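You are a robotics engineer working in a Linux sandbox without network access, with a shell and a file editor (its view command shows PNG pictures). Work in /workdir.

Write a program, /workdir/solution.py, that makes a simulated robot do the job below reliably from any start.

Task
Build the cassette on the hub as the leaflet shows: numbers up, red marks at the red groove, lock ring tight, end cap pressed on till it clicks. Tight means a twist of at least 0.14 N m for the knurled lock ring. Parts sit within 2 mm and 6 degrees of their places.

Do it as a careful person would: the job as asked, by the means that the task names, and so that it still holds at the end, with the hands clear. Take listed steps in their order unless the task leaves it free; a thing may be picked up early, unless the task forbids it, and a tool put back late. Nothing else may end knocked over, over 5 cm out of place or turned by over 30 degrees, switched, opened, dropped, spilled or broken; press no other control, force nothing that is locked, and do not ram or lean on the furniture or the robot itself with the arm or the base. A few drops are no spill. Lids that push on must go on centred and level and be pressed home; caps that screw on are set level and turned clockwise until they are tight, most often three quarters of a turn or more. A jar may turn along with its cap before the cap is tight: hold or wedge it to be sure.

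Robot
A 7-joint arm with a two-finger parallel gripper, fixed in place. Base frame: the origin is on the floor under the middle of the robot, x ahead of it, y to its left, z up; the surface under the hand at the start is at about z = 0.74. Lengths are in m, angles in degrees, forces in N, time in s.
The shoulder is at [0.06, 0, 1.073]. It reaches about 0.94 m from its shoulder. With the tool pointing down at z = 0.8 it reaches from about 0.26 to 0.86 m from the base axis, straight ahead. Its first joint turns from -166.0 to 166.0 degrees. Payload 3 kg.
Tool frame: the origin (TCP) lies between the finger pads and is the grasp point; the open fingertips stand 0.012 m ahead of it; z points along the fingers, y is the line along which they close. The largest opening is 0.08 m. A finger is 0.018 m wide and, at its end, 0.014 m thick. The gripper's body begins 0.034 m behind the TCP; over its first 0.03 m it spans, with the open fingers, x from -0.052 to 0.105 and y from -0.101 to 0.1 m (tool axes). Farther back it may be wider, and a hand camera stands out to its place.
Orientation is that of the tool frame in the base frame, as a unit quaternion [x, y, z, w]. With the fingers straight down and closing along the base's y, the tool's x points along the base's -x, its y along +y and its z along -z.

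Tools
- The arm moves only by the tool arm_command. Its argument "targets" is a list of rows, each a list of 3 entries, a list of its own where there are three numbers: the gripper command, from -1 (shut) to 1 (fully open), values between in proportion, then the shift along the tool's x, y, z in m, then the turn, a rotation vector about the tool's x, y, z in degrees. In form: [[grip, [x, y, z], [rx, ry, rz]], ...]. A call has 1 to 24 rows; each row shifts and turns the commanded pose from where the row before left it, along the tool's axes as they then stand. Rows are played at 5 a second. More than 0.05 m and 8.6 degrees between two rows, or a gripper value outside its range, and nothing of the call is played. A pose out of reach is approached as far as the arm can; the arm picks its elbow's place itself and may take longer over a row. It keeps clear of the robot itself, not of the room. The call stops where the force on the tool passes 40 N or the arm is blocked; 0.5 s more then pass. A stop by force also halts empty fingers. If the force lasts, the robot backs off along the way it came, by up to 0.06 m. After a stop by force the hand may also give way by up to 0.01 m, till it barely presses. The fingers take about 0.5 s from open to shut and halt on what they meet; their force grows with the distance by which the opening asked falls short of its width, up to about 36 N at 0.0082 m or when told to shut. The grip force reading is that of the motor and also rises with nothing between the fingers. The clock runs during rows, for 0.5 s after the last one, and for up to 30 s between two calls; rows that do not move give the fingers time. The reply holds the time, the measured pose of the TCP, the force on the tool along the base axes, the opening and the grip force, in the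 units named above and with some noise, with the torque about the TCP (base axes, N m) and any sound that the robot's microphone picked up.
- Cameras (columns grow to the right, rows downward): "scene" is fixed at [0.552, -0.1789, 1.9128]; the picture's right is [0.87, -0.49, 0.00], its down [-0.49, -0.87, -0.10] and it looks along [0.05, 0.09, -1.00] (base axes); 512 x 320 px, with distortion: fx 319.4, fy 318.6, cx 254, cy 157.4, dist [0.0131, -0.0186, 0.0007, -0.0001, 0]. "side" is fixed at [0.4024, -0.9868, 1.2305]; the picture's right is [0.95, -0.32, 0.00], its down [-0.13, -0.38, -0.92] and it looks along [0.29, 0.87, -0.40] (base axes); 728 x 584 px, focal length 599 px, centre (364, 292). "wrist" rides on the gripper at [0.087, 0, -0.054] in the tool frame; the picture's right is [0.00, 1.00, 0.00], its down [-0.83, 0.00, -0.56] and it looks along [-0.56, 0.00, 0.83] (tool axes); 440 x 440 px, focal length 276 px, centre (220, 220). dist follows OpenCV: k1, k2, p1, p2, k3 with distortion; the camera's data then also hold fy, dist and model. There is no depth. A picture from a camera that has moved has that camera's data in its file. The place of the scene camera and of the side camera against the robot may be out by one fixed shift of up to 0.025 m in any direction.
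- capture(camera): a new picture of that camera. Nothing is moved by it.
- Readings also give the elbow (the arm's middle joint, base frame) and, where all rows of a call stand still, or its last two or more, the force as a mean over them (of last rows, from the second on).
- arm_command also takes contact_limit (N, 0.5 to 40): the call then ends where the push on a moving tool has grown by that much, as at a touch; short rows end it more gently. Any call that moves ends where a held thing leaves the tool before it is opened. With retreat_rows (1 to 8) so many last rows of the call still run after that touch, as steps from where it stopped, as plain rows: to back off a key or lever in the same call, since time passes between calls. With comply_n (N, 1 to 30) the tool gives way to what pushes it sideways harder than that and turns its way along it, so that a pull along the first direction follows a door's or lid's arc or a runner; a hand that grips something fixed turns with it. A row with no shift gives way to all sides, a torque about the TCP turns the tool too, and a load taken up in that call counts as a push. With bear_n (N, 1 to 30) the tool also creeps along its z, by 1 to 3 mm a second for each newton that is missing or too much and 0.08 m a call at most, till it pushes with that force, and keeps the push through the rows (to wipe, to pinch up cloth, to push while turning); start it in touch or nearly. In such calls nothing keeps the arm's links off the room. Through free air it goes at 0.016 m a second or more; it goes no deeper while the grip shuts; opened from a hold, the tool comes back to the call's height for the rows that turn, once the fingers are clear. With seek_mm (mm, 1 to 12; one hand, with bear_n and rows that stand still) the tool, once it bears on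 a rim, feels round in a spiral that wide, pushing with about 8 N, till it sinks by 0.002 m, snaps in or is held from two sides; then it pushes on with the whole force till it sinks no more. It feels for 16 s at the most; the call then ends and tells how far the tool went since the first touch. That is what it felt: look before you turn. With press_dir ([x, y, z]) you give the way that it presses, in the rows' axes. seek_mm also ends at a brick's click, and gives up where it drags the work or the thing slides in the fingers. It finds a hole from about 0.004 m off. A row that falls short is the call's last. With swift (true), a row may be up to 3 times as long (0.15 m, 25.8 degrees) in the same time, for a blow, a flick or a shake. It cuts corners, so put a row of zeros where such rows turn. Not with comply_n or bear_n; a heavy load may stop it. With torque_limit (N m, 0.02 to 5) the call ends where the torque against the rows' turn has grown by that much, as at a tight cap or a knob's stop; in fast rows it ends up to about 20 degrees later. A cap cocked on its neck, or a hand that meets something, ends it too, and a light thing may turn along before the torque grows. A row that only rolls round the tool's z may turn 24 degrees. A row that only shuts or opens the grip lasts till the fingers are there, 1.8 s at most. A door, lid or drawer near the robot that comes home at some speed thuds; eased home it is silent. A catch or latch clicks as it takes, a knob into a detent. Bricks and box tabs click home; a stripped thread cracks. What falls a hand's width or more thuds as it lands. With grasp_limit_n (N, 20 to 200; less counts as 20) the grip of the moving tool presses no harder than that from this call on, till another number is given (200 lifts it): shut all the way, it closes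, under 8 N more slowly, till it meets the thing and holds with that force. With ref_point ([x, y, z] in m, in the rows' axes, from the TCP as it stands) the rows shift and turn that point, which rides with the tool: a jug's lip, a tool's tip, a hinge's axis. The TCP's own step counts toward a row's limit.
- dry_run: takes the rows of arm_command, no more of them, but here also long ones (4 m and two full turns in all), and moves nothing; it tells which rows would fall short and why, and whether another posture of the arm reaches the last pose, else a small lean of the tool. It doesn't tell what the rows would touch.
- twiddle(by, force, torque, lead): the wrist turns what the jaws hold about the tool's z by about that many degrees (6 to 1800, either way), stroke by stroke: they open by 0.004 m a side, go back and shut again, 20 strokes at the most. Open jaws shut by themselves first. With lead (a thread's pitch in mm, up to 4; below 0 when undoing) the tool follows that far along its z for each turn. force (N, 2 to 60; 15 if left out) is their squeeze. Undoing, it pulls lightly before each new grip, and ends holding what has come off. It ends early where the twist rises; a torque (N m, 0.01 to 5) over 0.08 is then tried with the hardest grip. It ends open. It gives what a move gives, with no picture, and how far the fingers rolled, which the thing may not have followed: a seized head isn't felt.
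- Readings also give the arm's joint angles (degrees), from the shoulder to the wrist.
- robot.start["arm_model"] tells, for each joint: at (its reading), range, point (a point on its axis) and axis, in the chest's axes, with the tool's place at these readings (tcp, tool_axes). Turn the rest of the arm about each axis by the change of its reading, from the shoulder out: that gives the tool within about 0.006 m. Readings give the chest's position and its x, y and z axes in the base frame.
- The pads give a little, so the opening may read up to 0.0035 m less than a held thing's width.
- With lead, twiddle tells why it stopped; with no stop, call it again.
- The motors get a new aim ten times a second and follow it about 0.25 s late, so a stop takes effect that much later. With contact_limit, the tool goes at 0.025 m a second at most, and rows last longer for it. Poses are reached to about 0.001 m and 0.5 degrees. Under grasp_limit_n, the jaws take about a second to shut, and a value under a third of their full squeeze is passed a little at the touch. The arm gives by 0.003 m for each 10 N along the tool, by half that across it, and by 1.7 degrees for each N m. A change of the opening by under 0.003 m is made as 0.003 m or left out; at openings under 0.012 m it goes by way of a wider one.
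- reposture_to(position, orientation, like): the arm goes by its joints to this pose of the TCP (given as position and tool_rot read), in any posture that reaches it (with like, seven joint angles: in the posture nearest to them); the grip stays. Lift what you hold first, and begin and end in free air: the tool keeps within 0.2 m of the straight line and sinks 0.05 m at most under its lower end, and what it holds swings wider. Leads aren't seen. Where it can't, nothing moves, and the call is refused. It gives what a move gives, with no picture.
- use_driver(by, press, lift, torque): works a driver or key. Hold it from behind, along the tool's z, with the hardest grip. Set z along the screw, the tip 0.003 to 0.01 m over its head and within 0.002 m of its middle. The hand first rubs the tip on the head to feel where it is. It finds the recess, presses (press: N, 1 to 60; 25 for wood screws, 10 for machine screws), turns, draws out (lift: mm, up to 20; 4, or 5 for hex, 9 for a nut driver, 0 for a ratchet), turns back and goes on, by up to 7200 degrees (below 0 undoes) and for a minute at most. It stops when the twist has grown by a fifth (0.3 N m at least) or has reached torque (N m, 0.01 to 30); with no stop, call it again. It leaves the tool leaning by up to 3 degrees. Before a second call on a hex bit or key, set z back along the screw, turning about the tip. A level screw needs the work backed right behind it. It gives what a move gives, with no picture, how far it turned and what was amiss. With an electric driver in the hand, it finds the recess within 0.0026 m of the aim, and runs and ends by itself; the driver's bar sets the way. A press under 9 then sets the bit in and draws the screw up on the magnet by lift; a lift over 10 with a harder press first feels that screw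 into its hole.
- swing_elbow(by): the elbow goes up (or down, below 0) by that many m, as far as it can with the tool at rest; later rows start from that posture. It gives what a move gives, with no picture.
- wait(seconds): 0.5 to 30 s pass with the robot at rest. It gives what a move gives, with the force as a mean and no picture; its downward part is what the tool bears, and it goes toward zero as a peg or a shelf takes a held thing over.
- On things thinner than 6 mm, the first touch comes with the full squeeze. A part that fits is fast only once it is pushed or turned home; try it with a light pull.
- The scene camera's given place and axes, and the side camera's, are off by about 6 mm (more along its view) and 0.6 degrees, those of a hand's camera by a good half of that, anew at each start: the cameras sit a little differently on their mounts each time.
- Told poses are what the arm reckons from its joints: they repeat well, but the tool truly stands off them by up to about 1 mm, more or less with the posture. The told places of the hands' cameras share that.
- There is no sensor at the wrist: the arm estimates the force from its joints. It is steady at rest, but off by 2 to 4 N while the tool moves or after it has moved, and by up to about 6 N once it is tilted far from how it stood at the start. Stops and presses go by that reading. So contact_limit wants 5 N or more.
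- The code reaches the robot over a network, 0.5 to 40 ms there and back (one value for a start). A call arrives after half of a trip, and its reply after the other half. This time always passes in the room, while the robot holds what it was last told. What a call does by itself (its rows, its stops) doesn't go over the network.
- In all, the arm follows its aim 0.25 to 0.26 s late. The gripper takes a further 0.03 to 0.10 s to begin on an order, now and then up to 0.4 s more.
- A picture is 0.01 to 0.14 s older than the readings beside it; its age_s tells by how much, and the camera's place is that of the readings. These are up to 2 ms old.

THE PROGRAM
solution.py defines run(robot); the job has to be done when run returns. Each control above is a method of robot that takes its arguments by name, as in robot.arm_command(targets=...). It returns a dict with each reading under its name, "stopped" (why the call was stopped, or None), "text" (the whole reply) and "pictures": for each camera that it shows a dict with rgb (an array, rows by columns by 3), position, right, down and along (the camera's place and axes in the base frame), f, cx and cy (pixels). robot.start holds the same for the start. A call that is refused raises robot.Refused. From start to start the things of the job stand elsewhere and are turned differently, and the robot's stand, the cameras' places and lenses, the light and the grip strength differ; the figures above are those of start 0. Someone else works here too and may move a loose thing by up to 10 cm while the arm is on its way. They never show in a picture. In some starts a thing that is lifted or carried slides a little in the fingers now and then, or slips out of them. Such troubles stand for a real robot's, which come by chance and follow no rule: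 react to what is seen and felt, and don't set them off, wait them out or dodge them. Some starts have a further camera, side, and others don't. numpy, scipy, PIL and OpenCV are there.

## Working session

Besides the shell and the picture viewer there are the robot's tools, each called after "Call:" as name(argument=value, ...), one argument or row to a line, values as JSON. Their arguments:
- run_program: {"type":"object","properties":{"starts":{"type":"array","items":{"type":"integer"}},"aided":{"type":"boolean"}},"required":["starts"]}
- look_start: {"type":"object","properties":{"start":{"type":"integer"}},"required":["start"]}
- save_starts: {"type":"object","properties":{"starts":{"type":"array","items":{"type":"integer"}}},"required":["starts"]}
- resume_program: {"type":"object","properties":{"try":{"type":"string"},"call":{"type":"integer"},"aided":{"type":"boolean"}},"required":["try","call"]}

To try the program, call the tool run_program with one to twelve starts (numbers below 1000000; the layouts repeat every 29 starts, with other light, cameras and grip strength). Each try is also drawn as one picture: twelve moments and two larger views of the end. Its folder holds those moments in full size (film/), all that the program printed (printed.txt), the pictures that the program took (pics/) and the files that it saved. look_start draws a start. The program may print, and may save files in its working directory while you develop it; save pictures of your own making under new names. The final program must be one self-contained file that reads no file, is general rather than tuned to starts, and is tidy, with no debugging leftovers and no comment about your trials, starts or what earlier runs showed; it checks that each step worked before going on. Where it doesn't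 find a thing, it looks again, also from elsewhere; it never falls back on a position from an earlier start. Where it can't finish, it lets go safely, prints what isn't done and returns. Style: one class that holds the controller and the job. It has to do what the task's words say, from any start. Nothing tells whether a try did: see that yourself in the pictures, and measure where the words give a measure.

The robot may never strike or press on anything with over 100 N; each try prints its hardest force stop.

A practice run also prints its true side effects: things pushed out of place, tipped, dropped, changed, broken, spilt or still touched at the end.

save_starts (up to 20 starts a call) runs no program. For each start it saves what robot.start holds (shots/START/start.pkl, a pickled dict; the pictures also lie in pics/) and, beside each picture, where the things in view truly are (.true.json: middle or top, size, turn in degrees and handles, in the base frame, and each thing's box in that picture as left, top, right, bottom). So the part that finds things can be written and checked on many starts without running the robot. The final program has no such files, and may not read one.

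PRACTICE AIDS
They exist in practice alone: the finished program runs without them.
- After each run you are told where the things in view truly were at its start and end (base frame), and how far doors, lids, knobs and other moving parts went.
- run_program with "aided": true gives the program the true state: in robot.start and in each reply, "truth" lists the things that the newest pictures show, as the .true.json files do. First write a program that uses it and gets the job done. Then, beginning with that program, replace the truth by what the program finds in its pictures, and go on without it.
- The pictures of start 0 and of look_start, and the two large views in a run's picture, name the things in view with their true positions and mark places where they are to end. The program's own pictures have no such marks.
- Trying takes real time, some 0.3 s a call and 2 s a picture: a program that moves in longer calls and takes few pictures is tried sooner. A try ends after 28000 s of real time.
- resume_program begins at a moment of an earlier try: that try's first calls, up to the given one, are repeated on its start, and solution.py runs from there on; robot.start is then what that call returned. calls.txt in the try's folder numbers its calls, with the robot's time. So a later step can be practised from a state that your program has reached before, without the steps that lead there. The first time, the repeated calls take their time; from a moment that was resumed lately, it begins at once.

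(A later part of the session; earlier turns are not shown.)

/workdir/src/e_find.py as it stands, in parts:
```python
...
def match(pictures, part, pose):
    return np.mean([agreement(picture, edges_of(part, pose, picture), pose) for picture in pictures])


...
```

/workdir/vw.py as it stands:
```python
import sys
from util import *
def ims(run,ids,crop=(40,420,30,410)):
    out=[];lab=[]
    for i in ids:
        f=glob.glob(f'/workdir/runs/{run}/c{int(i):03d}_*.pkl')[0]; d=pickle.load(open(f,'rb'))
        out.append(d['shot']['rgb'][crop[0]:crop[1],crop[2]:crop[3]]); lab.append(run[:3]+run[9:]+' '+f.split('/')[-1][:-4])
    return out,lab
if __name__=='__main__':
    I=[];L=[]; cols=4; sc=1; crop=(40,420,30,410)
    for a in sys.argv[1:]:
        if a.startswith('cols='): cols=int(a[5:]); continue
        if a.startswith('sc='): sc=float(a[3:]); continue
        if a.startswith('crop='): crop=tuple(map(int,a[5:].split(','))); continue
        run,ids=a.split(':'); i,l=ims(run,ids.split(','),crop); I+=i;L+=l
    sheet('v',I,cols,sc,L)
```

Call:
run_program(
  starts=[100,101,102,103,104,105,106,107,108,109,110,111],
)

```text
start 100: the program ran to its end; ended at 767 s after 581 calls; force stops 0; side effects: none; picture: runs/036_start100/film.png
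truly, at the start (base frame, m): spoke guard middle [0.621, 0.204, 0.765], turned -70.0 degrees; gold shim middle [0.556, 0.093, 0.765], turned -70.0 degrees; thirty-two tooth sprocket middle [0.781, -0.307, 0.765], turned -124.0 degrees; black spacer middle [0.478, -0.085, 0.765], turned -70.0 degrees; twenty-nine tooth sprocket middle [0.688, 0.053, 0.765], turned -20.0 degrees; black spacer middle [0.452, -0.015, 0.765], turned -70.0 degrees; twenty-six tooth sprocket middle [0.797, -0.462, 0.765], turned -69.0 degrees; black spacer middle [0.555, -0.245, 0.765], turned -89.0 degrees; twenty-three tooth sprocket middle [0.558, -0.012, 0.765], turned -95.0 degrees; black spacer middle [0.556, -0.32, 0.765], turned -89.0 degrees; twenty tooth sprocket middle [0.667, -0.488, 0.765], turned -29.0 degrees; black spacer middle [0.557, -0.395, 0.765], turned -89.0 degrees; eighteen tooth sprocket middle [0.475, 0.181, 0.765], turned -40.0 degrees; black spacer middle [0.557, -0.47, 0.765], turned -89.0 degrees; sixteen tooth sprocket middle [0.645, -0.262, 0.765], turned -144.0 degrees; black spacer middle [0.401, 0.121, 0.765], turned -70.0 degrees
truly, at the end (base frame, m): spoke guard middle [0.65, -0.15, 0.85], turned -119.0 degrees; gold shim middle [0.649, -0.151, 0.853], turned -139.0 degrees; thirty-two tooth sprocket middle [0.65, -0.15, 0.855], turned -90.0 degrees; black spacer middle [0.478, -0.085, 0.765], turned -70.0 degrees; twenty-nine tooth sprocket middle [0.65, -0.15, 0.859], turned -89.0 degrees; black spacer middle [0.452, -0.015, 0.765], turned -70.0 degrees; twenty-six tooth sprocket middle [0.65, -0.15, 0.863], turned -90.0 degrees; black spacer middle [0.651, -0.15, 0.857], turned -19.0 degrees; twenty-three tooth sprocket middle [0.65,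 -0.15, 0.891], turned -90.0 degrees; black spacer middle [0.556, -0.32, 0.765], turned -89.0 degrees; twenty tooth sprocket middle [0.667, -0.488, 0.765], turned -29.0 degrees; black spacer middle [0.651, -0.15, 0.861], turned -29.0 degrees; eighteen tooth sprocket middle [0.475, 0.181, 0.765], turned -40.0 degrees; black spacer middle [0.557, -0.47, 0.765], turned -89.0 degrees; sixteen tooth sprocket middle [0.645, -0.262, 0.765], turned -144.0 degrees; black spacer middle [0.65, -0.151, 0.865], turned -118.0 degrees
Stopped: the 23T sprocket did not go on. Not done: 23T sprocket, spacer, 20T sprocket, spacer, 18T sprocket, spacer, 16T sprocket, spacer, 14T sprocket, 12T sprocket, lock ring, end cap

start 101: the program ran to its end; ended at 1019 s after 668 calls; force stops 0; side effects: none; picture: runs/036_start101/film.png
truly, at the start (base frame, m): spoke guard middle [0.757, 0.201, 0.765], turned -102.0 degrees; gold shim middle [0.642, 0.143, 0.765], turned -102.0 degrees; thirty-two tooth sprocket middle [0.721, -0.376, 0.765], turned -115.0 degrees; black spacer middle [0.481, 0.035, 0.765], turned -102.0 degrees; twenty-nine tooth sprocket middle [0.732, 0.038, 0.765], turned -52.0 degrees; black spacer middle [0.497, 0.108, 0.765], turned -102.0 degrees; twenty-six tooth sprocket middle [0.763, -0.526, 0.765], turned -60.0 degrees; black spacer middle [0.488, -0.352, 0.765], turned -80.0 degrees; twenty-three tooth sprocket middle [0.587, 0.053, 0.765], turned -127.0 degrees; black spacer middle [0.501, -0.426, 0.765], turned -80.0 degrees; twenty tooth sprocket middle [0.639, -0.573, 0.765], turned -20.0 degrees; black spacer middle [0.515, -0.499, 0.765], turned -80.0 degrees; eighteen tooth sprocket middle [0.621, 0.261, 0.765], turned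 -72.0 degrees; black spacer middle [0.528, -0.573, 0.765], turned -80.0 degrees; sixteen tooth sprocket middle [0.58, -0.354, 0.765], turned -135.0 degrees; black spacer middle [0.527, 0.25, 0.765], turned -102.0 degrees
truly, at the end (base frame, m): spoke guard middle [0.65, -0.15, 0.85], turned 0.0 degrees; gold shim middle [0.65, -0.151, 0.853], turned -152.0 degrees; thirty-two tooth sprocket middle [0.65, -0.15, 0.855], turned -90.0 degrees; black spacer middle [0.651, -0.151, 0.878], turned -62.0 degrees; twenty-nine tooth sprocket middle [0.65, -0.15, 0.859], turned -90.0 degrees; black spacer middle [0.65, -0.151, 0.882], turned -81.0 degrees; twenty-six tooth sprocket middle [0.65, -0.15, 0.863], turned -90.0 degrees; black spacer middle [0.65, -0.151, 0.865], turned -79.0 degrees; twenty-three tooth sprocket middle [0.65, -0.15, 0.868], turned -91.0 degrees; black spacer middle [0.649, -0.15, 0.857], turned -129.0 degrees; twenty tooth sprocket middle [0.65, -0.15, 0.872], turned -90.0 degrees; black spacer middle [0.651, -0.15, 0.87], turned 1.0 degrees; eighteen tooth sprocket middle [0.65, -0.15, 0.876], turned -90.0 degrees; black spacer middle [0.65, -0.15, 0.861], turned 61.0 degrees; sixteen tooth sprocket middle [0.649, -0.15, 0.88], turned -90.0 degrees; black spacer middle [0.649, -0.15, 0.874], turned 171.0 degrees
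The cassette is built: lock ring tight, end cap clicked on.

start 102: the program ran to its end; ended at 727 s after 534 calls; force stops 2, the hardest at 40 N; side effects: none; picture: runs/036_start102/film.png
truly, at the start (base frame, m): spoke guard middle [0.853, 0.219, 0.765], turned -77.0 degrees; gold shim middle [0.774, 0.118, 0.765], turned -77.0 degrees; thirty-two tooth sprocket middle [0.731, -0.388, 0.765], turned -124.0 degrees; black spacer middle [0.672, -0.048, 0.765], turned -77.0 degrees; twenty-nine tooth sprocket middle [0.899, 0.06, 0.765], turned -27.0 degrees; black spacer middle [0.656, 0.025, 0.765], turned -77.0 degrees; twenty-six tooth sprocket middle [0.749, -0.543, 0.765], turned -69.0 degrees; black spacer middle [0.505, -0.328, 0.765], turned -89.0 degrees; twenty-three tooth sprocket middle [0.761, 0.014, 0.765], turned -102.0 degrees; black spacer middle [0.506, -0.403, 0.765], turned -89.0 degrees; twenty tooth sprocket middle [0.619, -0.571, 0.765], turned -29.0 degrees; black spacer middle [0.508, -0.478, 0.765], turned -89.0 degrees; eighteen tooth sprocket middle [0.705, 0.216, 0.765], turned -47.0 degrees; black spacer middle [0.509, -0.553, 0.765], turned -89.0 degrees; sixteen tooth sprocket middle [0.594, -0.345, 0.765], turned -144.0 degrees; black spacer middle [0.624, 0.167, 0.765], turned -77.0 degrees
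truly, at the end (base frame, m): spoke guard middle [0.7, -0.15, 0.85], turned 60.0 degrees; gold shim middle [0.7, -0.15, 0.853], turned -17.0 degrees; thirty-two tooth sprocket middle [0.7, -0.15, 0.855], turned -90.0 degrees; black spacer middle [0.664, -0.051, 0.764], turned -65.0 degrees; twenty-nine tooth sprocket middle [0.7, -0.15, 0.859], turned -90.0 degrees; black spacer middle [0.7, -0.15, 0.865], turned -116.0 degrees; twenty-six tooth sprocket middle [0.7, -0.15, 0.863], turned -90.0 degrees; black spacer middle [0.7, -0.151, 0.861], turned -69.0 degrees; twenty-three tooth sprocket middle [0.7, -0.15, 0.868], turned -90.0 degrees; black spacer middle [0.701, -0.15, 0.87], turned -9.0 degrees; twenty tooth sprocket middle [0.7, -0.15, 0.872], turned -90.0 degrees; black spacer middle [0.7, -0.15, 0.878], turned -29.0 degrees; eighteen tooth sprocket middle [0.7, -0.15, 0.876], turned -90.0 degrees; black spacer middle [0.701, -0.15, 0.874], turned 32.0 degrees; sixteen tooth sprocket middle [0.699, -0.15, 0.88], turned -90.0 degrees; black spacer middle [0.7, -0.151, 0.857], turned -90.0 degrees
Stopped: the spacer did not go on. Not done: spacer, 14T sprocket, 12T sprocket, lock ring, end cap

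start 103: the program ran to its end; ended at 959 s after 616 calls; force stops 0; side effects: none; picture: runs/036_start103/film.png
truly, at the start (base frame, m): spoke guard middle [0.635, 0.277, 0.765], turned -107.0 degrees; gold shim middle [0.516, 0.229, 0.765], turned -107.0 degrees; thirty-two tooth sprocket middle [0.687, -0.268, 0.765], turned -121.0 degrees; black spacer middle [0.346, 0.134, 0.765], turned -107.0 degrees; twenty-nine tooth sprocket middle [0.597, 0.116, 0.765], turned -57.0 degrees; black spacer middle [0.368, 0.206, 0.765], turned -107.0 degrees; twenty-six tooth sprocket middle [0.714, -0.422, 0.765], turned -66.0 degrees; black spacer middle [0.457, -0.222, 0.765], turned -86.0 degrees; twenty-three tooth sprocket middle [0.454, 0.144, 0.765], turned -132.0 degrees; black spacer middle [0.463, -0.297, 0.765], turned -86.0 degrees; twenty tooth sprocket middle [0.586, -0.457, 0.765], turned -26.0 degrees; black spacer middle [0.469, -0.371, 0.765], turned -86.0 degrees; eighteen tooth sprocket middle [0.505, 0.348, 0.765], turned -77.0 degrees; black spacer middle [0.475, -0.446, 0.765], turned -86.0 degrees; sixteen tooth sprocket middle [0.548, -0.233, 0.765], turned -141.0 degrees; black spacer middle [0.41, 0.344, 0.765], turned -107.0 degrees
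truly, at the end (base frame, m): spoke guard middle [0.6, -0.05, 0.85], turned 180.0 degrees; gold shim middle [0.6, -0.051, 0.853], turned -99.0 degrees; thirty-two tooth sprocket middle [0.6, -0.05, 0.855], turned -90.0 degrees; black spacer middle [0.599, -0.05, 0.861], turned -127.0 degrees; twenty-nine tooth sprocket middle [0.6, -0.05, 0.859], turned -90.0 degrees; black spacer middle [0.6, -0.05, 0.874], turned 150.0 degrees; twenty-six tooth sprocket middle [0.6, -0.05, 0.863], turned -90.0 degrees; black spacer middle [0.6, -0.051, 0.882], turned -86.0 degrees; twenty-three tooth sprocket middle [0.6, -0.05, 0.868], turned -90.0 degrees; black spacer middle [0.601, -0.05, 0.857], turned -6.0 degrees; twenty tooth sprocket middle [0.6, -0.05, 0.872], turned -90.0 degrees; black spacer middle [0.601, -0.051, 0.865], turned -46.0 degrees; eighteen tooth sprocket middle [0.6, -0.05, 0.876], turned -90.0 degrees; black spacer middle [0.6, -0.05, 0.87], turned -9.0 degrees; sixteen tooth sprocket middle [0.599, -0.05, 0.88], turned -90.0 degrees; black spacer middle [0.599, -0.05, 0.878], turned 173.0 degrees
The cassette is built: lock ring tight, end cap clicked on.

start 104: the program ran to its end; ended at 637 s after 427 calls; force stops 0; side effects: none; picture: runs/036_start104/film.png
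truly, at the start (base frame, m): spoke guard middle [0.784, 0.309, 0.765], turned -96.0 degrees; gold shim middle [0.675, 0.24, 0.765], turned -96.0 degrees; thirty-two tooth sprocket middle [0.742, -0.264, 0.765], turned -129.0 degrees; black spacer middle [0.525, 0.116, 0.765], turned -96.0 degrees; twenty-nine tooth sprocket middle [0.775, 0.144, 0.765], turned -46.0 degrees; black spacer middle [0.534, 0.191, 0.765], turned -96.0 degrees; twenty-six tooth sprocket middle [0.747, -0.419, 0.765], turned -74.0 degrees; black spacer middle [0.521, -0.185, 0.765], turned -94.0 degrees; twenty-three tooth sprocket middle [0.629, 0.145, 0.765], turned -121.0 degrees; black spacer middle [0.517, -0.26, 0.765], turned -94.0 degrees; twenty tooth sprocket middle [0.616, -0.436, 0.765], turned -34.0 degrees; black spacer middle [0.512, -0.335, 0.765], turned -94.0 degrees; eighteen tooth sprocket middle [0.643, 0.355, 0.765], turned -66.0 degrees; black spacer middle [0.507, -0.41, 0.765], turned -94.0 degrees; sixteen tooth sprocket middle [0.609, -0.209, 0.765], turned -149.0 degrees; black spacer middle [0.55, 0.335, 0.765], turned -96.0 degrees
truly, at the end (base frame, m): spoke guard middle [0.6, -0.05, 0.85], turned 120.0 degrees; gold shim middle [0.6, -0.05, 0.853], turned -131.0 degrees; thirty-two tooth sprocket middle [0.6, -0.05, 0.855], turned -90.0 degrees; black spacer middle [0.525, 0.116, 0.765], turned -96.0 degrees; twenty-nine tooth sprocket middle [0.6, -0.05, 0.859], turned -90.0 degrees; black spacer middle [0.534, 0.191, 0.765], turned -96.0 degrees; twenty-six tooth sprocket middle [0.6, -0.05, 0.863], turned -90.0 degrees; black spacer middle [0.601, -0.05, 0.861], turned -10.0 degrees; twenty-three tooth sprocket middle [0.6, -0.05, 0.868],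 turned -90.0 degrees; black spacer middle [0.6, -0.051, 0.857], turned -113.0 degrees; twenty tooth sprocket middle [0.609, -0.046, 0.897], turned -94.0 degrees; black spacer middle [0.601, -0.05, 0.865], turned -9.0 degrees; eighteen tooth sprocket middle [0.643, 0.355, 0.765], turned -66.0 degrees; black spacer middle [0.602, -0.037, 0.889], turned -119.0 degrees; sixteen tooth sprocket middle [0.609, -0.209, 0.765], turned -149.0 degrees; black spacer middle [0.55, 0.335, 0.765], turned -96.0 degrees
Stopped: the 20T sprocket was not found. Not done: 20T sprocket, spacer, 18T sprocket, spacer, 16T sprocket, spacer, 14T sprocket, 12T sprocket, lock ring, end cap

start 105: the program ran to its end; ended at 907 s after 593 calls; force stops 0; side effects: none; picture: runs/036_start105/film.png
truly, at the start (base frame, m): spoke guard middle [0.598, 0.344, 0.765], turned -70.0 degrees; gold shim middle [0.532, 0.234, 0.765], turned -70.0 degrees; thirty-two tooth sprocket middle [0.72, -0.29, 0.765], turned -124.0 degrees; black spacer middle [0.454, 0.056, 0.765], turned -70.0 degrees; twenty-nine tooth sprocket middle [0.665, 0.193, 0.765], turned -20.0 degrees; black spacer middle [0.428, 0.127, 0.765], turned -70.0 degrees; twenty-six tooth sprocket middle [0.738, -0.445, 0.765], turned -69.0 degrees; black spacer middle [0.494, -0.229, 0.765], turned -89.0 degrees; twenty-three tooth sprocket middle [0.534, 0.129, 0.765], turned -95.0 degrees; black spacer middle [0.496, -0.304, 0.765], turned -89.0 degrees; twenty tooth sprocket middle [0.608, -0.471, 0.765], turned -29.0 degrees; black spacer middle [0.497, -0.379, 0.765], turned -89.0 degrees; eighteen tooth sprocket middle [0.452, 0.323, 0.765], turned -40.0 degrees; black spacer middle [0.498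, -0.454, 0.765], turned -89.0 degrees; sixteen tooth sprocket middle [0.584, -0.246, 0.765], turned -144.0 degrees; black spacer middle [0.378, 0.263, 0.765], turned -70.0 degrees
truly, at the end (base frame, m): spoke guard middle [0.6, -0.05, 0.85], turned -60.0 degrees; gold shim middle [0.6, -0.051, 0.853], turned -110.0 degrees; thirty-two tooth sprocket middle [0.6, -0.05, 0.855], turned -90.0 degrees; black spacer middle [0.599, -0.05, 0.878], turned -150.0 degrees; twenty-nine tooth sprocket middle [0.6, -0.05, 0.859], turned -90.0 degrees; black spacer middle [0.6, -0.051, 0.874], turned -70.0 degrees; twenty-six tooth sprocket middle [0.6, -0.05, 0.863], turned -90.0 degrees; black spacer middle [0.6, -0.05, 0.857], turned -9.0 degrees; twenty-three tooth sprocket middle [0.6, -0.05, 0.868], turned -90.0 degrees; black spacer middle [0.601, -0.05, 0.865], turned -10.0 degrees; twenty tooth sprocket middle [0.6, -0.05, 0.872], turned -90.0 degrees; black spacer middle [0.601, -0.051, 0.861], turned -28.0 degrees; eighteen tooth sprocket middle [0.6, -0.05, 0.876], turned -90.0 degrees; black spacer middle [0.601, -0.05, 0.87], turned -10.0 degrees; sixteen tooth sprocket middle [0.599, -0.05, 0.88], turned -90.0 degrees; black spacer middle [0.6, -0.051, 0.882], turned -130.0 degrees
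The cassette is built: lock ring tight, end cap clicked on.

start 106: the program ran to its end; ended at 936 s after 601 calls; force stops 0; side effects: none; picture: runs/036_start106/film.png
truly, at the start (base frame, m): spoke guard middle [0.688, 0.287, 0.765], turned -95.0 degrees; gold shim middle [0.581, 0.215, 0.765], turned -95.0 degrees; thirty-two tooth sprocket middle [0.629, -0.274, 0.765], turned -134.0 degrees; black spacer middle [0.435, 0.087, 0.765], turned -95.0 degrees; twenty-nine tooth sprocket middle [0.684, 0.122, 0.765], turned -45.0 degrees; black spacer middle [0.441, 0.161, 0.765], turned -95.0 degrees; twenty-six tooth sprocket middle [0.618, -0.429, 0.765], turned -79.0 degrees; black spacer middle [0.417, -0.174, 0.765], turned -99.0 degrees; twenty-three tooth sprocket middle [0.538, 0.119, 0.765], turned -120.0 degrees; black spacer middle [0.405, -0.248, 0.765], turned -99.0 degrees; twenty tooth sprocket middle [0.486, -0.433, 0.765], turned -39.0 degrees; black spacer middle [0.393, -0.322, 0.765], turned -99.0 degrees; eighteen tooth sprocket middle [0.546, 0.329, 0.765], turned -65.0 degrees; black spacer middle [0.381, -0.396, 0.765], turned -99.0 degrees; sixteen tooth sprocket middle [0.502, -0.207, 0.765], turned -154.0 degrees; black spacer middle [0.454, 0.306, 0.765], turned -95.0 degrees
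truly, at the end (base frame, m): spoke guard middle [0.6, -0.1, 0.85], turned -60.0 degrees; gold shim middle [0.6, -0.101, 0.853], turned -131.0 degrees; thirty-two tooth sprocket middle [0.6, -0.1, 0.855], turned -90.0 degrees; black spacer middle [0.6, -0.101, 0.874], turned -75.0 degrees; twenty-nine tooth sprocket middle [0.6, -0.1, 0.859], turned -90.0 degrees; black spacer middle [0.599, -0.1, 0.857], turned -155.0 degrees; twenty-six tooth sprocket middle [0.6, -0.1, 0.863], turned -90.0 degrees; black spacer middle [0.601, -0.101, 0.87], turned -19.0 degrees; twenty-three tooth sprocket middle [0.6, -0.1, 0.868], turned -90.0 degrees; black spacer middle [0.6, -0.101, 0.861], turned -99.0 degrees; twenty tooth sprocket middle [0.6, -0.1, 0.872], turned -90.0 degrees; black spacer middle [0.601, -0.1, 0.865], turned -19.0 degrees; eighteen tooth sprocket middle [0.6, -0.1, 0.876], turned -90.0 degrees; black spacer middle [0.601, -0.101, 0.878], turned -39.0 degrees; sixteen tooth sprocket middle [0.599, -0.1, 0.88], turned -90.0 degrees; black spacer middle [0.599, -0.1, 0.882], turned -171.0 degrees
The cassette is built: lock ring tight, end cap clicked on.

start 107: the program ran to its end; ended at 871 s after 551 calls; force stops 0; side effects: none; picture: runs/036_start107/film.png
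truly, at the start (base frame, m): spoke guard middle [0.647, 0.23, 0.765], turned -107.0 degrees; gold shim middle [0.529, 0.181, 0.765], turned -107.0 degrees; thirty-two tooth sprocket middle [0.772, -0.316, 0.765], turned -139.0 degrees; black spacer middle [0.359, 0.085, 0.765], turned -107.0 degrees; twenty-nine tooth sprocket middle [0.61, 0.069, 0.765], turned -57.0 degrees; black spacer middle [0.381, 0.157, 0.765], turned -107.0 degrees; twenty-six tooth sprocket middle [0.75, -0.47, 0.765], turned -84.0 degrees; black spacer middle [0.569, -0.2, 0.765], turned -104.0 degrees; twenty-three tooth sprocket middle [0.467, 0.095, 0.765], turned -132.0 degrees; black spacer middle [0.551, -0.273, 0.765], turned -104.0 degrees; twenty tooth sprocket middle [0.618, -0.464, 0.765], turned -44.0 degrees; black spacer middle [0.534, -0.346, 0.765], turned -104.0 degrees; eighteen tooth sprocket middle [0.517, 0.3, 0.765], turned -77.0 degrees; black spacer middle [0.516, -0.419, 0.765], turned -104.0 degrees; sixteen tooth sprocket middle [0.652, -0.239, 0.765], turned -159.0 degrees; black spacer middle [0.422, 0.296, 0.765], turned -107.0 degrees
truly, at the end (base frame, m): spoke guard middle [0.6, -0.1, 0.85], turned -180.0 degrees; gold shim middle [0.6, -0.101, 0.853], turned -103.0 degrees; thirty-two tooth sprocket middle [0.6, -0.1, 0.855], turned -90.0 degrees; black spacer middle [0.359, 0.085, 0.765], turned -107.0 degrees; twenty-nine tooth sprocket middle [0.6, -0.1, 0.859], turned -90.0 degrees; black spacer middle [0.6, -0.1, 0.861], turned -165.0 degrees; twenty-six tooth sprocket middle [0.6, -0.1, 0.863], turned -90.0 degrees; black spacer middle [0.569, -0.2, 0.765], turned -104.0 degrees; twenty-three tooth sprocket middle [0.6, -0.1, 0.868],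 turned -90.0 degrees; black spacer middle [0.6, -0.1, 0.874], turned -13.0 degrees; twenty tooth sprocket middle [0.6, -0.1, 0.872], turned -90.0 degrees; black spacer middle [0.601, -0.1, 0.865], turned -26.0 degrees; eighteen tooth sprocket middle [0.594, -0.041, 0.77], turned 62.0 degrees; black spacer middle [0.6, -0.101, 0.87], turned -27.0 degrees; sixteen tooth sprocket middle [0.652, -0.239, 0.765], turned -159.0 degrees; black spacer middle [0.6, -0.1, 0.857], turned -166.0 degrees
Stopped: the 18T sprocket did not go on. Not done: 18T sprocket, spacer, 16T sprocket, spacer, 14T sprocket, 12T sprocket, lock ring, end cap

start 108: the program ran to its end; ended at 842 s after 619 calls; force stops 1, the hardest at 40 N; side effects: none; picture: runs/036_start108/film.png
truly, at the start (base frame, m): spoke guard middle [0.703, 0.365, 0.765], turned -73.0 degrees; gold shim middle [0.632, 0.258, 0.765], turned -73.0 degrees; thirty-two tooth sprocket middle [0.819, -0.233, 0.765], turned -130.0 degrees; black spacer middle [0.544, 0.084, 0.765], turned -73.0 degrees; twenty-nine tooth sprocket middle [0.762, 0.21, 0.765], turned -23.0 degrees; black spacer middle [0.522, 0.156, 0.765], turned -73.0 degrees; twenty-six tooth sprocket middle [0.821, -0.389, 0.765], turned -75.0 degrees; black spacer middle [0.6, -0.15, 0.765], turned -95.0 degrees; twenty-three tooth sprocket middle [0.628, 0.153, 0.765], turned -98.0 degrees; black spacer middle [0.594, -0.225, 0.765], turned -95.0 degrees; twenty tooth sprocket middle [0.689, -0.403, 0.765], turned -35.0 degrees; black spacer middle [0.587, -0.299, 0.765], turned -95.0 degrees; eighteen tooth sprocket middle [0.556, 0.35, 0.765], turned -43.0 degrees; black spacer middle [0.581, -0.374, 0.765],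 turned -95.0 degrees; sixteen tooth sprocket middle [0.687, -0.176, 0.765], turned -150.0 degrees; black spacer middle [0.479, 0.294, 0.765], turned -73.0 degrees
truly, at the end (base frame, m): spoke guard middle [0.65, -0.05, 0.85], turned 180.0 degrees; gold shim middle [0.65, -0.051, 0.853], turned -113.0 degrees; thirty-two tooth sprocket middle [0.65, -0.05, 0.855], turned -90.0 degrees; black spacer middle [0.544, 0.084, 0.765], turned -73.0 degrees; twenty-nine tooth sprocket middle [0.65, -0.05, 0.859], turned -90.0 degrees; black spacer middle [0.65, -0.051, 0.874], turned -73.0 degrees; twenty-six tooth sprocket middle [0.65, -0.05, 0.863], turned -90.0 degrees; black spacer middle [0.896, -0.041, 0.741], turned 34.0 degrees; twenty-three tooth sprocket middle [0.65, -0.05, 0.868], turned -90.0 degrees; black spacer middle [0.651, -0.05, 0.857], turned -7.0 degrees; twenty tooth sprocket middle [0.65, -0.05, 0.872], turned -90.0 degrees; black spacer middle [0.65, -0.05, 0.861], turned -34.0 degrees; eighteen tooth sprocket middle [0.65, -0.05, 0.876], turned -90.0 degrees; black spacer middle [0.651, -0.05, 0.865], turned -15.0 degrees; sixteen tooth sprocket middle [0.687, -0.176, 0.765], turned -150.0 degrees; black spacer middle [0.649, -0.051, 0.87], turned -114.0 degrees
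Stopped: the spacer did not go on. Not done: spacer, 16T sprocket, spacer, 14T sprocket, 12T sprocket, lock ring, end cap

start 109: the program ran to its end; ended at 991 s after 623 calls; force stops 0; side effects: none; picture: runs/036_start109/film.png
truly, at the start (base frame, m): spoke guard middle [0.751, 0.237, 0.765], turned -93.0 degrees; gold shim middle [0.647, 0.161, 0.765], turned -93.0 degrees; thirty-two tooth sprocket middle [0.754, -0.384, 0.765], turned -137.0 degrees; black spacer middle [0.506, 0.027, 0.765], turned -93.0 degrees; twenty-nine tooth sprocket middle [0.754, 0.072, 0.765], turned -43.0 degrees; black spacer middle [0.51, 0.102, 0.765], turned -93.0 degrees; twenty-six tooth sprocket middle [0.737, -0.539, 0.765], turned -82.0 degrees; black spacer middle [0.547, -0.275, 0.765], turned -102.0 degrees; twenty-three tooth sprocket middle [0.608, 0.063, 0.765], turned -118.0 degrees; black spacer middle [0.531, -0.349, 0.765], turned -102.0 degrees; twenty tooth sprocket middle [0.604, -0.537, 0.765], turned -42.0 degrees; black spacer middle [0.516, -0.422, 0.765], turned -102.0 degrees; eighteen tooth sprocket middle [0.608, 0.274, 0.765], turned -63.0 degrees; black spacer middle [0.501, -0.496, 0.765], turned -102.0 degrees; sixteen tooth sprocket middle [0.63, -0.312, 0.765], turned -157.0 degrees; black spacer middle [0.516, 0.247, 0.765], turned -93.0 degrees
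truly, at the end (base frame, m): spoke guard middle [0.6, -0.15, 0.85], turned 1.0 degrees; gold shim middle [0.6, -0.15, 0.853], turned 178.0 degrees; thirty-two tooth sprocket middle [0.6, -0.15, 0.855], turned -90.0 degrees; black spacer middle [0.599, -0.15, 0.882], turned -141.0 degrees; twenty-nine tooth sprocket middle [0.6, -0.15, 0.859], turned -90.0 degrees; black spacer middle [0.6, -0.151, 0.878], turned -102.0 degrees; twenty-six tooth sprocket middle [0.6, -0.15, 0.863], turned -90.0 degrees; black spacer middle [0.601, -0.15, 0.857], turned 29.0 degrees; twenty-three tooth sprocket middle [0.6, -0.15, 0.868], turned -89.0 degrees; black spacer middle [0.599, -0.15, 0.861], turned -131.0 degrees; twenty tooth sprocket middle [0.6, -0.15, 0.872], turned -91.0 degrees; black spacer middle [0.6, -0.151, 0.87], turned -71.0 degrees; eighteen tooth sprocket middle [0.6, -0.15, 0.876], turned -90.0 degrees; black spacer middle [0.6, -0.151, 0.874], turned -71.0 degrees; sixteen tooth sprocket middle [0.599, -0.15, 0.88], turned -91.0 degrees; black spacer middle [0.599, -0.15, 0.865], turned 158.0 degrees
The cassette is built: lock ring tight, end cap clicked on.

start 110: the program ran to its end; ended at 991 s after 639 calls; force stops 0; side effects: none; picture: runs/036_start110/film.png
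truly, at the start (base frame, m): spoke guard middle [0.799, 0.391, 0.765], turned -82.0 degrees; gold shim middle [0.711, 0.297, 0.765], turned -82.0 degrees; thirty-two tooth sprocket middle [0.618, -0.188, 0.765], turned -101.0 degrees; black spacer middle [0.598, 0.139, 0.765], turned -82.0 degrees; twenty-nine tooth sprocket middle [0.832, 0.229, 0.765], turned -32.0 degrees; black spacer middle [0.587, 0.213, 0.765], turned -82.0 degrees; twenty-six tooth sprocket middle [0.694, -0.323, 0.765], turned -46.0 degrees; black spacer middle [0.386, -0.22, 0.765], turned -66.0 degrees; twenty-three tooth sprocket middle [0.691, 0.194, 0.765], turned -107.0 degrees; black spacer middle [0.417, -0.288, 0.765], turned -66.0 degrees; twenty tooth sprocket middle [0.586, -0.399, 0.765], turned -6.0 degrees; black spacer middle [0.447, -0.357, 0.765], turned -66.0 degrees; eighteen tooth sprocket middle [0.651, 0.4, 0.765], turned -52.0 degrees; black spacer middle [0.477, -0.425, 0.765], turned -66.0 degrees; sixteen tooth sprocket middle [0.475, -0.2, 0.765], turned -121.0 degrees; black spacer middle [0.566, 0.357, 0.765], turned -82.0 degrees
truly, at the end (base frame, m): spoke guard middle [0.65, 0.0, 0.85], turned 120.0 degrees; gold shim middle [0.65, -0.001, 0.853], turned -40.0 degrees; thirty-two tooth sprocket middle [0.65, 0.0, 0.855], turned -90.0 degrees; black spacer middle [0.649, 0.0, 0.857], turned -141.0 degrees; twenty-nine tooth sprocket middle [0.65, 0.0, 0.859], turned -90.0 degrees; black spacer middle [0.65, -0.001, 0.861], turned -142.0 degrees; twenty-six tooth sprocket middle [0.65, 0.0, 0.863], turned -90.0 degrees; black spacer middle [0.651, 0.0, 0.878], turned -6.0 degrees; twenty-three tooth sprocket middle [0.65, 0.0, 0.868], turned -90.0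 degrees; black spacer middle [0.651, 0.0, 0.87], turned 10.0 degrees; twenty tooth sprocket middle [0.65, 0.0, 0.872], turned -90.0 degrees; black spacer middle [0.65, 0.0, 0.882], turned -31.0 degrees; eighteen tooth sprocket middle [0.65, 0.0, 0.876], turned -90.0 degrees; black spacer middle [0.651, 0.0, 0.874], turned -6.0 degrees; sixteen tooth sprocket middle [0.649, 0.0, 0.88], turned -90.0 degrees; black spacer middle [0.649, -0.001, 0.865], turned -161.0 degrees
The cassette is built: lock ring tight, end cap clicked on.

start 111: the program ran to its end; ended at 605 s after 478 calls; force stops 0; side effects: none; picture: runs/036_start111/film.png
truly, at the start (base frame, m): spoke guard middle [0.729, 0.337, 0.765], turned -73.0 degrees; gold shim middle [0.657, 0.23, 0.765], turned -73.0 degrees; thirty-two tooth sprocket middle [0.709, -0.302, 0.765], turned -139.0 degrees; black spacer middle [0.569, 0.057, 0.765], turned -73.0 degrees; twenty-nine tooth sprocket middle [0.787, 0.182, 0.765], turned -23.0 degrees; black spacer middle [0.547, 0.128, 0.765], turned -73.0 degrees; twenty-six tooth sprocket middle [0.685, -0.456, 0.765], turned -84.0 degrees; black spacer middle [0.506, -0.185, 0.765], turned -104.0 degrees; twenty-three tooth sprocket middle [0.653, 0.125, 0.765], turned -98.0 degrees; black spacer middle [0.488, -0.258, 0.765], turned -104.0 degrees; twenty tooth sprocket middle [0.553, -0.449, 0.765], turned -44.0 degrees; black spacer middle [0.469, -0.33, 0.765], turned -104.0 degrees; eighteen tooth sprocket middle [0.581, 0.323, 0.765], turned -43.0 degrees; black spacer middle [0.451, -0.403, 0.765], turned -104.0 degrees; sixteen tooth sprocket middle [0.588, -0.225, 0.765], turned -159.0 degrees; black spacer middle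 [0.504, 0.267, 0.765], turned -73.0 degrees
truly, at the end (base frame, m): spoke guard middle [0.6, -0.05, 0.85], turned 180.0 degrees; gold shim middle [0.6, -0.051, 0.853], turned -118.0 degrees; thirty-two tooth sprocket middle [0.6, -0.05, 0.855], turned -90.0 degrees; black spacer middle [0.543, 0.019, 0.749], turned -171.0 degrees; twenty-nine tooth sprocket middle [0.6, -0.05, 0.859], turned -90.0 degrees; black spacer middle [0.6, -0.051, 0.87], turned -113.0 degrees; twenty-six tooth sprocket middle [0.6, -0.05, 0.863], turned -90.0 degrees; black spacer middle [0.601, -0.05, 0.861], turned -31.0 degrees; twenty-three tooth sprocket middle [0.6, -0.05, 0.868], turned -90.0 degrees; black spacer middle [0.601, -0.05, 0.857], turned -4.0 degrees; twenty tooth sprocket middle [0.6, -0.05, 0.872], turned -90.0 degrees; black spacer middle [0.601, -0.051, 0.865], turned -24.0 degrees; eighteen tooth sprocket middle [0.581, 0.323, 0.765], turned -43.0 degrees; black spacer middle [0.451, -0.403, 0.765], turned -104.0 degrees; sixteen tooth sprocket middle [0.588, -0.225, 0.765], turned -159.0 degrees; black spacer middle [0.504, 0.267, 0.765], turned -73.0 degrees
Stopped: the spacer did not go on. Not done: spacer, 18T sprocket, spacer, 16T sprocket, spacer, 14T sprocket, 12T sprocket, lock ring, end cap
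```

```bash
cd /workdir; python3 ev.py 036 | cut -c1-420
```

```text
036_start100 gold: c25 not at hover | c28 I [655.1 -155.9 840.8] l2 0.44 | c30 I [704.6 -105.9 782.4] l30 0.04! | deep30 | c33 not at hover | deep30
036_start100 26T: BLOCKED [-0.8 -0.1 0.7
036_start100 23T: LOST[558 -12 968] | NOTON op 0.0 | c93 I [550.6 -22.9 767 ] l16 0.91 | deep30 | BLOCKED [0.1 -0.2 0.7] | BLOCKED [0.3 -0.1 0.5] | BLOCKED [0 -0.1 1 ] | c111 I [650 -150.7 890.5] l2 0.64 | shallow30 | c123 I [651.5 -150.7 890.4] l5 0.67 | deep30 | deep30 | BLOCKED [-0.8 -0.4 0.8 | shallow30 | == Stopped: the 23T sprocket did not go on Not d
036_start101 16T: BLOCKED [-0.6 0.1 0.6]
036_start101 14T: BLOCKED [-0.8 -0.3 0.8
036_start101 12T: BLOCKED [-0.5 -0.8 2.9 | c157 I [649.3 -152.2 892.8] l10 0.70 | deep30
036_start101 lock: c168 not at hover | c171 I [501.8 -230.9 753.2] l0 0.87 | deep0
036_start102 26T: BLOCKED [-0.1 -0.5 1.1 | BLOCKED [0.2 0.7 1.3]
036_start102 spacer: STOP stopped in row 2: the force on the tool passed its limi | take failed op 33.8 | c131 I [669.9 -47.5 768.9] l3 0.87 | shallow43 | STOP stopped in row 1: the force on the tool passed its limi | take failed op 36.9 | c136 I [663.6 -50.2 765.4] l30 0.81 | NOGRIP spacer 0 | c139 I [663.3 -50.3 767.9] l32 0.81 | NOGRIP spacer 0 | c151 I [663.4 -50.7 765 ] l28 0.81 | == Stopped: the spacer did not 
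036_start103 14T: BLOCKED [-0.3 -0.6 1.5
036_start103 lock: c152 not at hover | c155 I [489.6 -130.2 753.8] l0 0.86 | deep0
036_start104 spacer: LOST[600 -50 915] | NOTON op 33.5
036_start104 20T: LOST[602 -50 901] | c101 NOTON op 0.8 | c106 I [594.6 -55.1 877.6] l20 0.20 | == Stopped: the 20T sprocket was not found Not d

036_start106 spacer: BLOCKED [-0.1 0.1 -1.6
036_start106 spacer: BLOCKED [-0.2 -0 -0.5]
036_start107 [c000]: take failed op 12.2 | c19 I [543 -122.2 760.8] l2 0.88 | shallow20 | c25 I [462.7 -182.8 760.3] l1 0.89
036_start107 spacer: take failed op 34.6 | c110 I [550.2 -270.3 766 ] l2 0.91 | deep30
036_start107 18T: LOST[608 -27 967] | NOTON op 66.7 | c124 I [593.6 -39.4 769.7] l27 0.56 | NOGRIP 18T 0 | c128 I [593.9 -39.4 769.6] l27 0.58 | NOGRIP 18T 0 | c132 I [593.9 -39.5 769.7] l27 0.57 | c136 I [593.7 -39.3 770 ] l27 0.58 | c144 I [593.8 -39.3 770 ] l27 0.58 | == Stopped: the 18T sprocket did not go on Not d
036_start108 [c000]: LOST[534 -37 765] | take failed op 30.0 | c16 I [532.2 -32.6 753.6] l1 0.84 | deep0 | c22 I [490.5 7.4 753 ] l1 0.86 | c25 I [451.7 -70.3 761.2] l1 0.89
036_start108 spacer: LOST[650 -50 938] | NOTON op 34.2 | c127 I [649.3 -50 883.9] l17 0.58! | STOP stopped in row 5: the arm was blocked; the commanded po | c130 I [881.9 5.3 742.3] l2 0.64 | shallow30 | take failed op 34.0 | STOP stopped in row 5: the force on the tool passed its limi | LOST[843 32 991] | NOTON op 32.8 | no posture | c140 no posture | c141 I [828.8 11.1 742 ] l0 0.87 | shallow30 | == Stopped: the sp
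036_start109 32T: c35 mark differs | c38 I [753.5 -384.1 765.2] l0 0.92 | deep30
036_start109 20T: BLOCKED [0.3 1.2 1.6]
036_start109 18T: BLOCKED [-0.2 -0.2 1.7
036_start110 20T: c97 mark differs | c100 I [585.8 -398.3 765.3] l0 0.94 | deep40
036_start111 [c000]: c21 not at hover | c24 I [722.2 -117.7 760.2] l1 0.87
036_start111 20T: BLOCKED [0.3 0.3 2 ]
036_start111 spacer: LOST[599 -50 970] | NOTON op 33.3 | c111 I [598.6 -49.8 875 ] l3 0.52! | c114 I [625 -42.8 768.8] l42 0.15! | c117 I [540.8 18.7 749.6] l21 0.61 | NOGRIP spacer 0 | c120 I [541.4 18.2 748.6] l21 0.63 | NOGRIP spacer 0 | c126 I [541.1 18.4 749 ] l21 0.61 | == Stopped: the spacer did not go on Not done: s
```

```bash
cd /workdir; cat > lg.sh <<'E'
#!/bin/sh
# lg.sh run from to : log lines between two picture numbers
awk -v a=$2 -v b=$3 '{s=$0; while(match(s,/\[c[0-9]+\]/)){n=substr(s,RSTART+2,3)+0; s=substr(s,RSTART+RLENGTH)} if(n>=a&&n<=b)print}' /workdir/runs/$1/log.txt | sed 's/  */ /g; s/\[ /[/g; s/\. / /g; s/\.\]/]/g' | cut -c1-${4:-170}
E
chmod +x lg.sh; ./lg.sh 036_start100 23 36; echo; ./lg.sh 036_start100 89 126
```

```text
 [c022] [c023] [c024] seat [-0.2 0.8 -2.5] [0.2 -0 0.1] sc 0.88 True
 seat [-0.5 0.3 -1.7] [0.1 0.1 0.1] sc 0.85 True
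 seat [-0.5 -0.1 -2.4] [-0.1 0 0.1] sc 0.89 True
* gold shim 112.2
 grip gold shim cost 0.33 #14/18 room 22 29.4 yaw -80 pitch 30
 [c025] not at hover
 [c026] hunches [(646, -151, 856, 0.83), (693, -108, 769, 0.77)]
 [c027] [c028] INSPECT [646 -151 856] -> [655.1 -155.9 840.8] lean 2 sc 0.44 True
 [c029] [c030] INSPECT [693 -108 769] -> [704.6 -105.9 782.4] lean 30 sc 0.04 False
 [c031] hunches []
 [c032] hunches []
 grip gold shim cost 0.31 #14/18 room 28 24.6 yaw -80 pitch 30
 [c033] not at hover
 [c034] hunches []
 [c035] hunches []
 [c036] hunches [(582, -468, 738, 0.2)]
 grip gold shim cost 0.30 #2/18 room 27 20.4 yaw 40 pitch 30

 [c088] [c089] hover [557.6 -12.5 765 ] d [0.6 1.4 -1 ] [0.2 -0.2 -0 ] lean 0.0 sc 0.92 0.92
 down [0.2 0.2 0.4] F [1.1, -0.8, -0.1]
 op 5.8 45.0
 [c090] held [0.1 -0.2 -0.1] [0.2 -0.1 -0 ] sc [0.87 0.87] op 5.8
 STOP stopped in row 7: the held thing left the tool; the commanded pose is now t [573 9.9 979.8] [-0.1, -2.0, -0.1]
 HEARD thud
 LOST 23T sprocket [558 -12 968]
 NOTON op 0.0
 [c091] hunches [(550, -23, 767, 0.52)]
 [c092] [c093] INSPECT [550 -23 767] -> [550.6 -22.9 767 ] lean 16 sc 0.91 True
 grip 23T sprocket cost 0.65 #3/6 room 18 5.6 yaw 105 pitch 30
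 [c094] [c095] hover [551 -22.9 766.5] d [0.4 0 -0.5] [0.5 -0.1 -0.3] lean 16.2 sc 0.92 0.91
 down [-0.3 -0 0.4] F [0.7, -1.4, -0.4]
 op 5.8 44.7
 [c096] held [-0 -0 -0.1] [-0.3 -1.6 -0.3] sc [0.88 0.88] op 5.8
 [c097] held [0.1 0 0.1] [0.2 0.5 -0 ] sc [0.63 0.63] op 5.8
 sight [-0.3 -0.2 26.5] [0.4 0.7 0.1] hub [0.2 0.2] q 0.78 e [0.6 0.5 0.7] F [-0.4, -0.7, 0.2]
 [c098] held [0.2 0.1 0.3] [-0.1 0.2 0 ] sc [0.56 0.56] op 5.8
 sight [0 0 6.7] [-0.3 0.4 0.1] hub [-0.3 0.3] q 0.71 e [-0.3 0.1 0.5] F [0.8, -0.6, 0.1]
 [c099] held [0 0 0.3] [-0 -0.2 -0.1] sc [0.49 0.49] op 5.8
 sight [-0.1 0.2 0.7] [-0 -0.5 0 ] hub [-0.2 0.2] q 0.80 e [0.4 -0.1 2.5] F [0.5, -0.4, 2.9]
 BLOCKED [0.1 -0.2 0.7]
 [c100] held [-0.1 -0.2 -0.2] [0.2 0.1 0.1] sc [0.54 0.54] op 5.8
 sight [0.3 0.1 5.6] [0.2 0.1 0 ] hub [0 0.2] q 0.72 e [-0.1 -0.4 -0.1] F [1.1, 0.0, -1.2]
 [c101] held [0 0.2 0.6] [0 -1.1 -0.2] sc [0.52 0.53] op 5.8
 sight [-0.3 0.1 0.5] [0.2 -1.2 -0.1] hub [0.1 0.3] q 0.79 e [0.6 0.1 2 ] F [-1.1, 0.5, 5.0]
 BLOCKED [0.3 -0.1 0.5]
 [c102] held [-0.2 0 0.2] [-0.3 -1 0.2] sc [0.56 0.56] op 5.8
 sight [-0.4 -0.8 6.2] [-0.5 -1 0.2] hub [-0.2 0.2] q 0.72 e [0.1 0.5 0.1] F [0.4, -1.3, -0.7]
 [c103] held [0.2 0 0.8] [-0.1 -1.4 0.1] sc [0.52 0.52] op 5.8
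 sight [-0 0.1 1 ] [-0.1 -1.4 0 ] hub [-0 0.2] q 0.78 e [0.8 -0.3 2.4] F [3.0, -1.5, 4.5]
 BLOCKED [0 -0.1 1 ]
 [c104] held [-0 -0.1 -0.1] [0.1 0.5 -0 ] sc [0.56 0.57] op 5.8
 sight [0.3 -0.1 6 ] [0 0.3 -0 ] hub [-0.1 0.2] q 0.73 e [-0.1 -0.3 0 ] F [0.9, -0.8, 0.3]
 [c105] held [-0.1 0.1 0.4] [0.3 -0.9 -0.1] sc [0.56 0.56] op 5.8
 sight [-0.4 0.1 0.1] [0.4 -0.9 0 ] hub [-0.4 0.3] q 0.76 e [0.5 -0 1.9] F [4.7, -2.4, 2.5]
 [c106] seat [0.9 0.9 -2.2] [-0.2 -0.1 -1.1] sc 0.15 True
 [c107] [c108] [c109] seat [-1 1.2 -1.6] [-0.1 -0.1 -0.1] sc 0.11 True
 seat [0.4 -0.4 -2.9] [0.1 -0 -0.4] sc 0.08 True
 seat [0.3 0.4 -3.7] [0.1 -0.3 -0.6] sc 0.10 True
 [c110] [c111] INSPECT [650 -151 886] -> [650 -150.7 890.5] lean 2 sc 0.64 True
 grip 23T sprocket cost 1.80 #9/6 room 32 5.3 yaw 1 pitch 30
 [c112] [c113] hover [650.1 -150.7 890.7] d [0.1 -0.1 0.3] [0.2 -0.2 0.2] lean 0.0 sc 0.48 0.50
 down [0 0.1 -0.4] F [-0.4, -0.1, 2.8]
 op 5.8 44.4
 [c114] held [-0.1 -0.3 -0.4] [-0.1 -2.5 -0.5] sc [0.64 0.64] op 5.8
 [c115] held [0 -0 0.1] [0.3 0.2 -0 ] sc [0.62 0.62] op 5.8
 sight [-0.2 0.1 26.4] [0.3 0.1 -0.2] hub [-0.2 0.1] q 0.75 e [0.1 -0.2 0.4] F [-0.2, -0.5, -0.2]
 [c116] held [0.3 0.1 0.4] [0 0.1 -0.1] sc [0.54 0.55] op 5.8
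 sight [0.3 0.2 6.3] [0.3 0.1 -0.3] hub [-0.1 0.2] q 0.72 e [-0.1 -0 -0.1] F [-0.2, -0.1, -0.2]
 [c117] held [-0.1 0 0.6] [0.2 -1.8 0.1] sc [0.53 0.53] op 5.8
 sight [-0.6 0.1 0.1] [0.5 -2.1 0.3] hub [-0.1 0.2] q 0.78 e [0.7 0.1 1.4] F [1.6, -1.9, 4.8]
 [c118] seat [0.6 1.1 -1 ] [0 0.1 -0.5] sc 0.15 True
 [c119] [c120] [c121] seat [-0.8 -0 -1.8] [-0 0.1 0.4] sc 0.07 True
 seat [0.2 -0.2 -3.7] [0.1 -0 -0.3] sc 0.10 True
 seat [0.7 0.4 -2.4] [-0 -0.1 -0.5] sc 0.09 True
 [c122] [c123] INSPECT [650 -151 886] -> [651.5 -150.7 890.4] lean 5 sc 0.67 True
 grip 23T sprocket cost 0.34 #2/6 room 30 4.9 yaw -61 pitch 30
 [c124] [c125] hover [651.3 -150.7 890.2] d [-0.2 -0 -0.2] [-0.1 -0.4 -0.1] lean 6.2 sc 0.67 0.72
 down [0.2 0.2 -0.5] F [-1.0, 0.4, -0.7]
 op 5.8 44.9
 [c126] held [0.2 -0.2 -0 ] [-0.8 0.1 0.1] sc [0.7 0.7] op 5.8
```

```bash
cd /workdir; python3 vw.py 036_start100:25,33,34 cols=3 sc=1.1 crop=0,440,0,440; cp tmp/v.png tmp/v1.png; python3 vw.py 036_start100:95,98,99,106,108,110 cols=3 sc=2 crop=130,370,100,340; python3 - <<'E'
import cv2,numpy as np
a=cv2.imread('/workdir/tmp/v1.png'); b=cv2.imread('/workdir/tmp/v.png'); a=cv2.resize(a,(b.shape[1],a.shape[0]*b.shape[1]//a.shape[1])); cv2.imwrite('/workdir/tmp/v.png',np.vstack([a,b]))
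E
./lg.sh 036_start100 126 260 | grep -v "held\|sight\|down\|op " | head -50 | cut -c1-110
```

```text
 [c130] seat [1.1 -1.3 2.2] [-0 -0.1 -0 ] sc 0.14 True
 [c131] [c132] [c133] seat [0.7 0.2 2.5] [0.1 -0 0.3] sc 0.10 True
 seat [1.4 -0.6 -1 ] [-0.2 -0.1 -0.2] sc 0.08 True
 seat [0.5 0.3 -3.1] [0.2 -0 -1 ] sc 0.09 True
 [c134] [c135] INSPECT [650 -151 886] -> [649.7 -151 890.9] lean 3 sc 0.65 True
 grip 23T sprocket cost 0.33 #4/6 room 32 4.5 yaw 62 pitch 30
 [c136] [c137] hover [650 -150.9 890.2] d [0.3 0.1 -0.7] [-0.4 -0.2 -0.2] lean 2.9 sc 0.67 0.70
 BLOCKED [-0.8 -0.4 0.8]
 [c144] seat [1.1 1.8 1.5] [-0.2 -0 -0.6] sc 0.12 True
 [c145] [c146] [c147] seat [-0.3 0.9 -1.2] [0.1 -0 0.7] sc 0.12 True
 seat [1.3 -1 -0.3] [-0.1 0.3 -0 ] sc 0.07 True
 seat [0.6 0 -3.8] [0.2 -0.2 -0.7] sc 0.10 True
 [c148] [c149] INSPECT [650 -151 886] -> [649.6 -150.5 891.6] lean 2 sc 0.60 True
 grip 23T sprocket cost 1.80 #9/6 room 34 4.8 yaw -0 pitch 30
 [c150] not at hover
 [c151] [c152] INSPECT [650 -151 886] -> [649.6 -150.6 891.2] lean 2 sc 0.64 True
 grip 23T sprocket cost 1.80 #9/6 room 33 4.9 yaw -0 pitch 30
 [c153] not at hover
 [c154] [c155] INSPECT [650 -151 886] -> [649.6 -150.2 891.5] lean 2 sc 0.63 True
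 grip 23T sprocket cost 0.31 #2/6 room 32 4.5 yaw -61 pitch 30
 [c156] [c157] hover [649.9 -150.3 891.3] d [0.3 -0 -0.2] [-0.1 -0.1 0.3] lean 2.0 sc 0.60 0.68
 [c162] seat [0.8 -1.5 1.4] [-0.1 -0.1 -0.5] sc 0.12 True
 [c163] [c164] [c165] seat [-1.3 0.3 0.4] [-0.1 0.1 0.6] sc 0.10 True
 seat [0.1 -0 -4.1] [0.2 -0.1 -0.7] sc 0.09 True
 seat [1 0.3 -2 ] [0.1 -0.1 -0.7] sc 0.10 True
Stopped: the 23T sprocket did not go on Not done: 23T sprocket, spacer, 20T sprocket, spacer, 18T sprocket, sp
```

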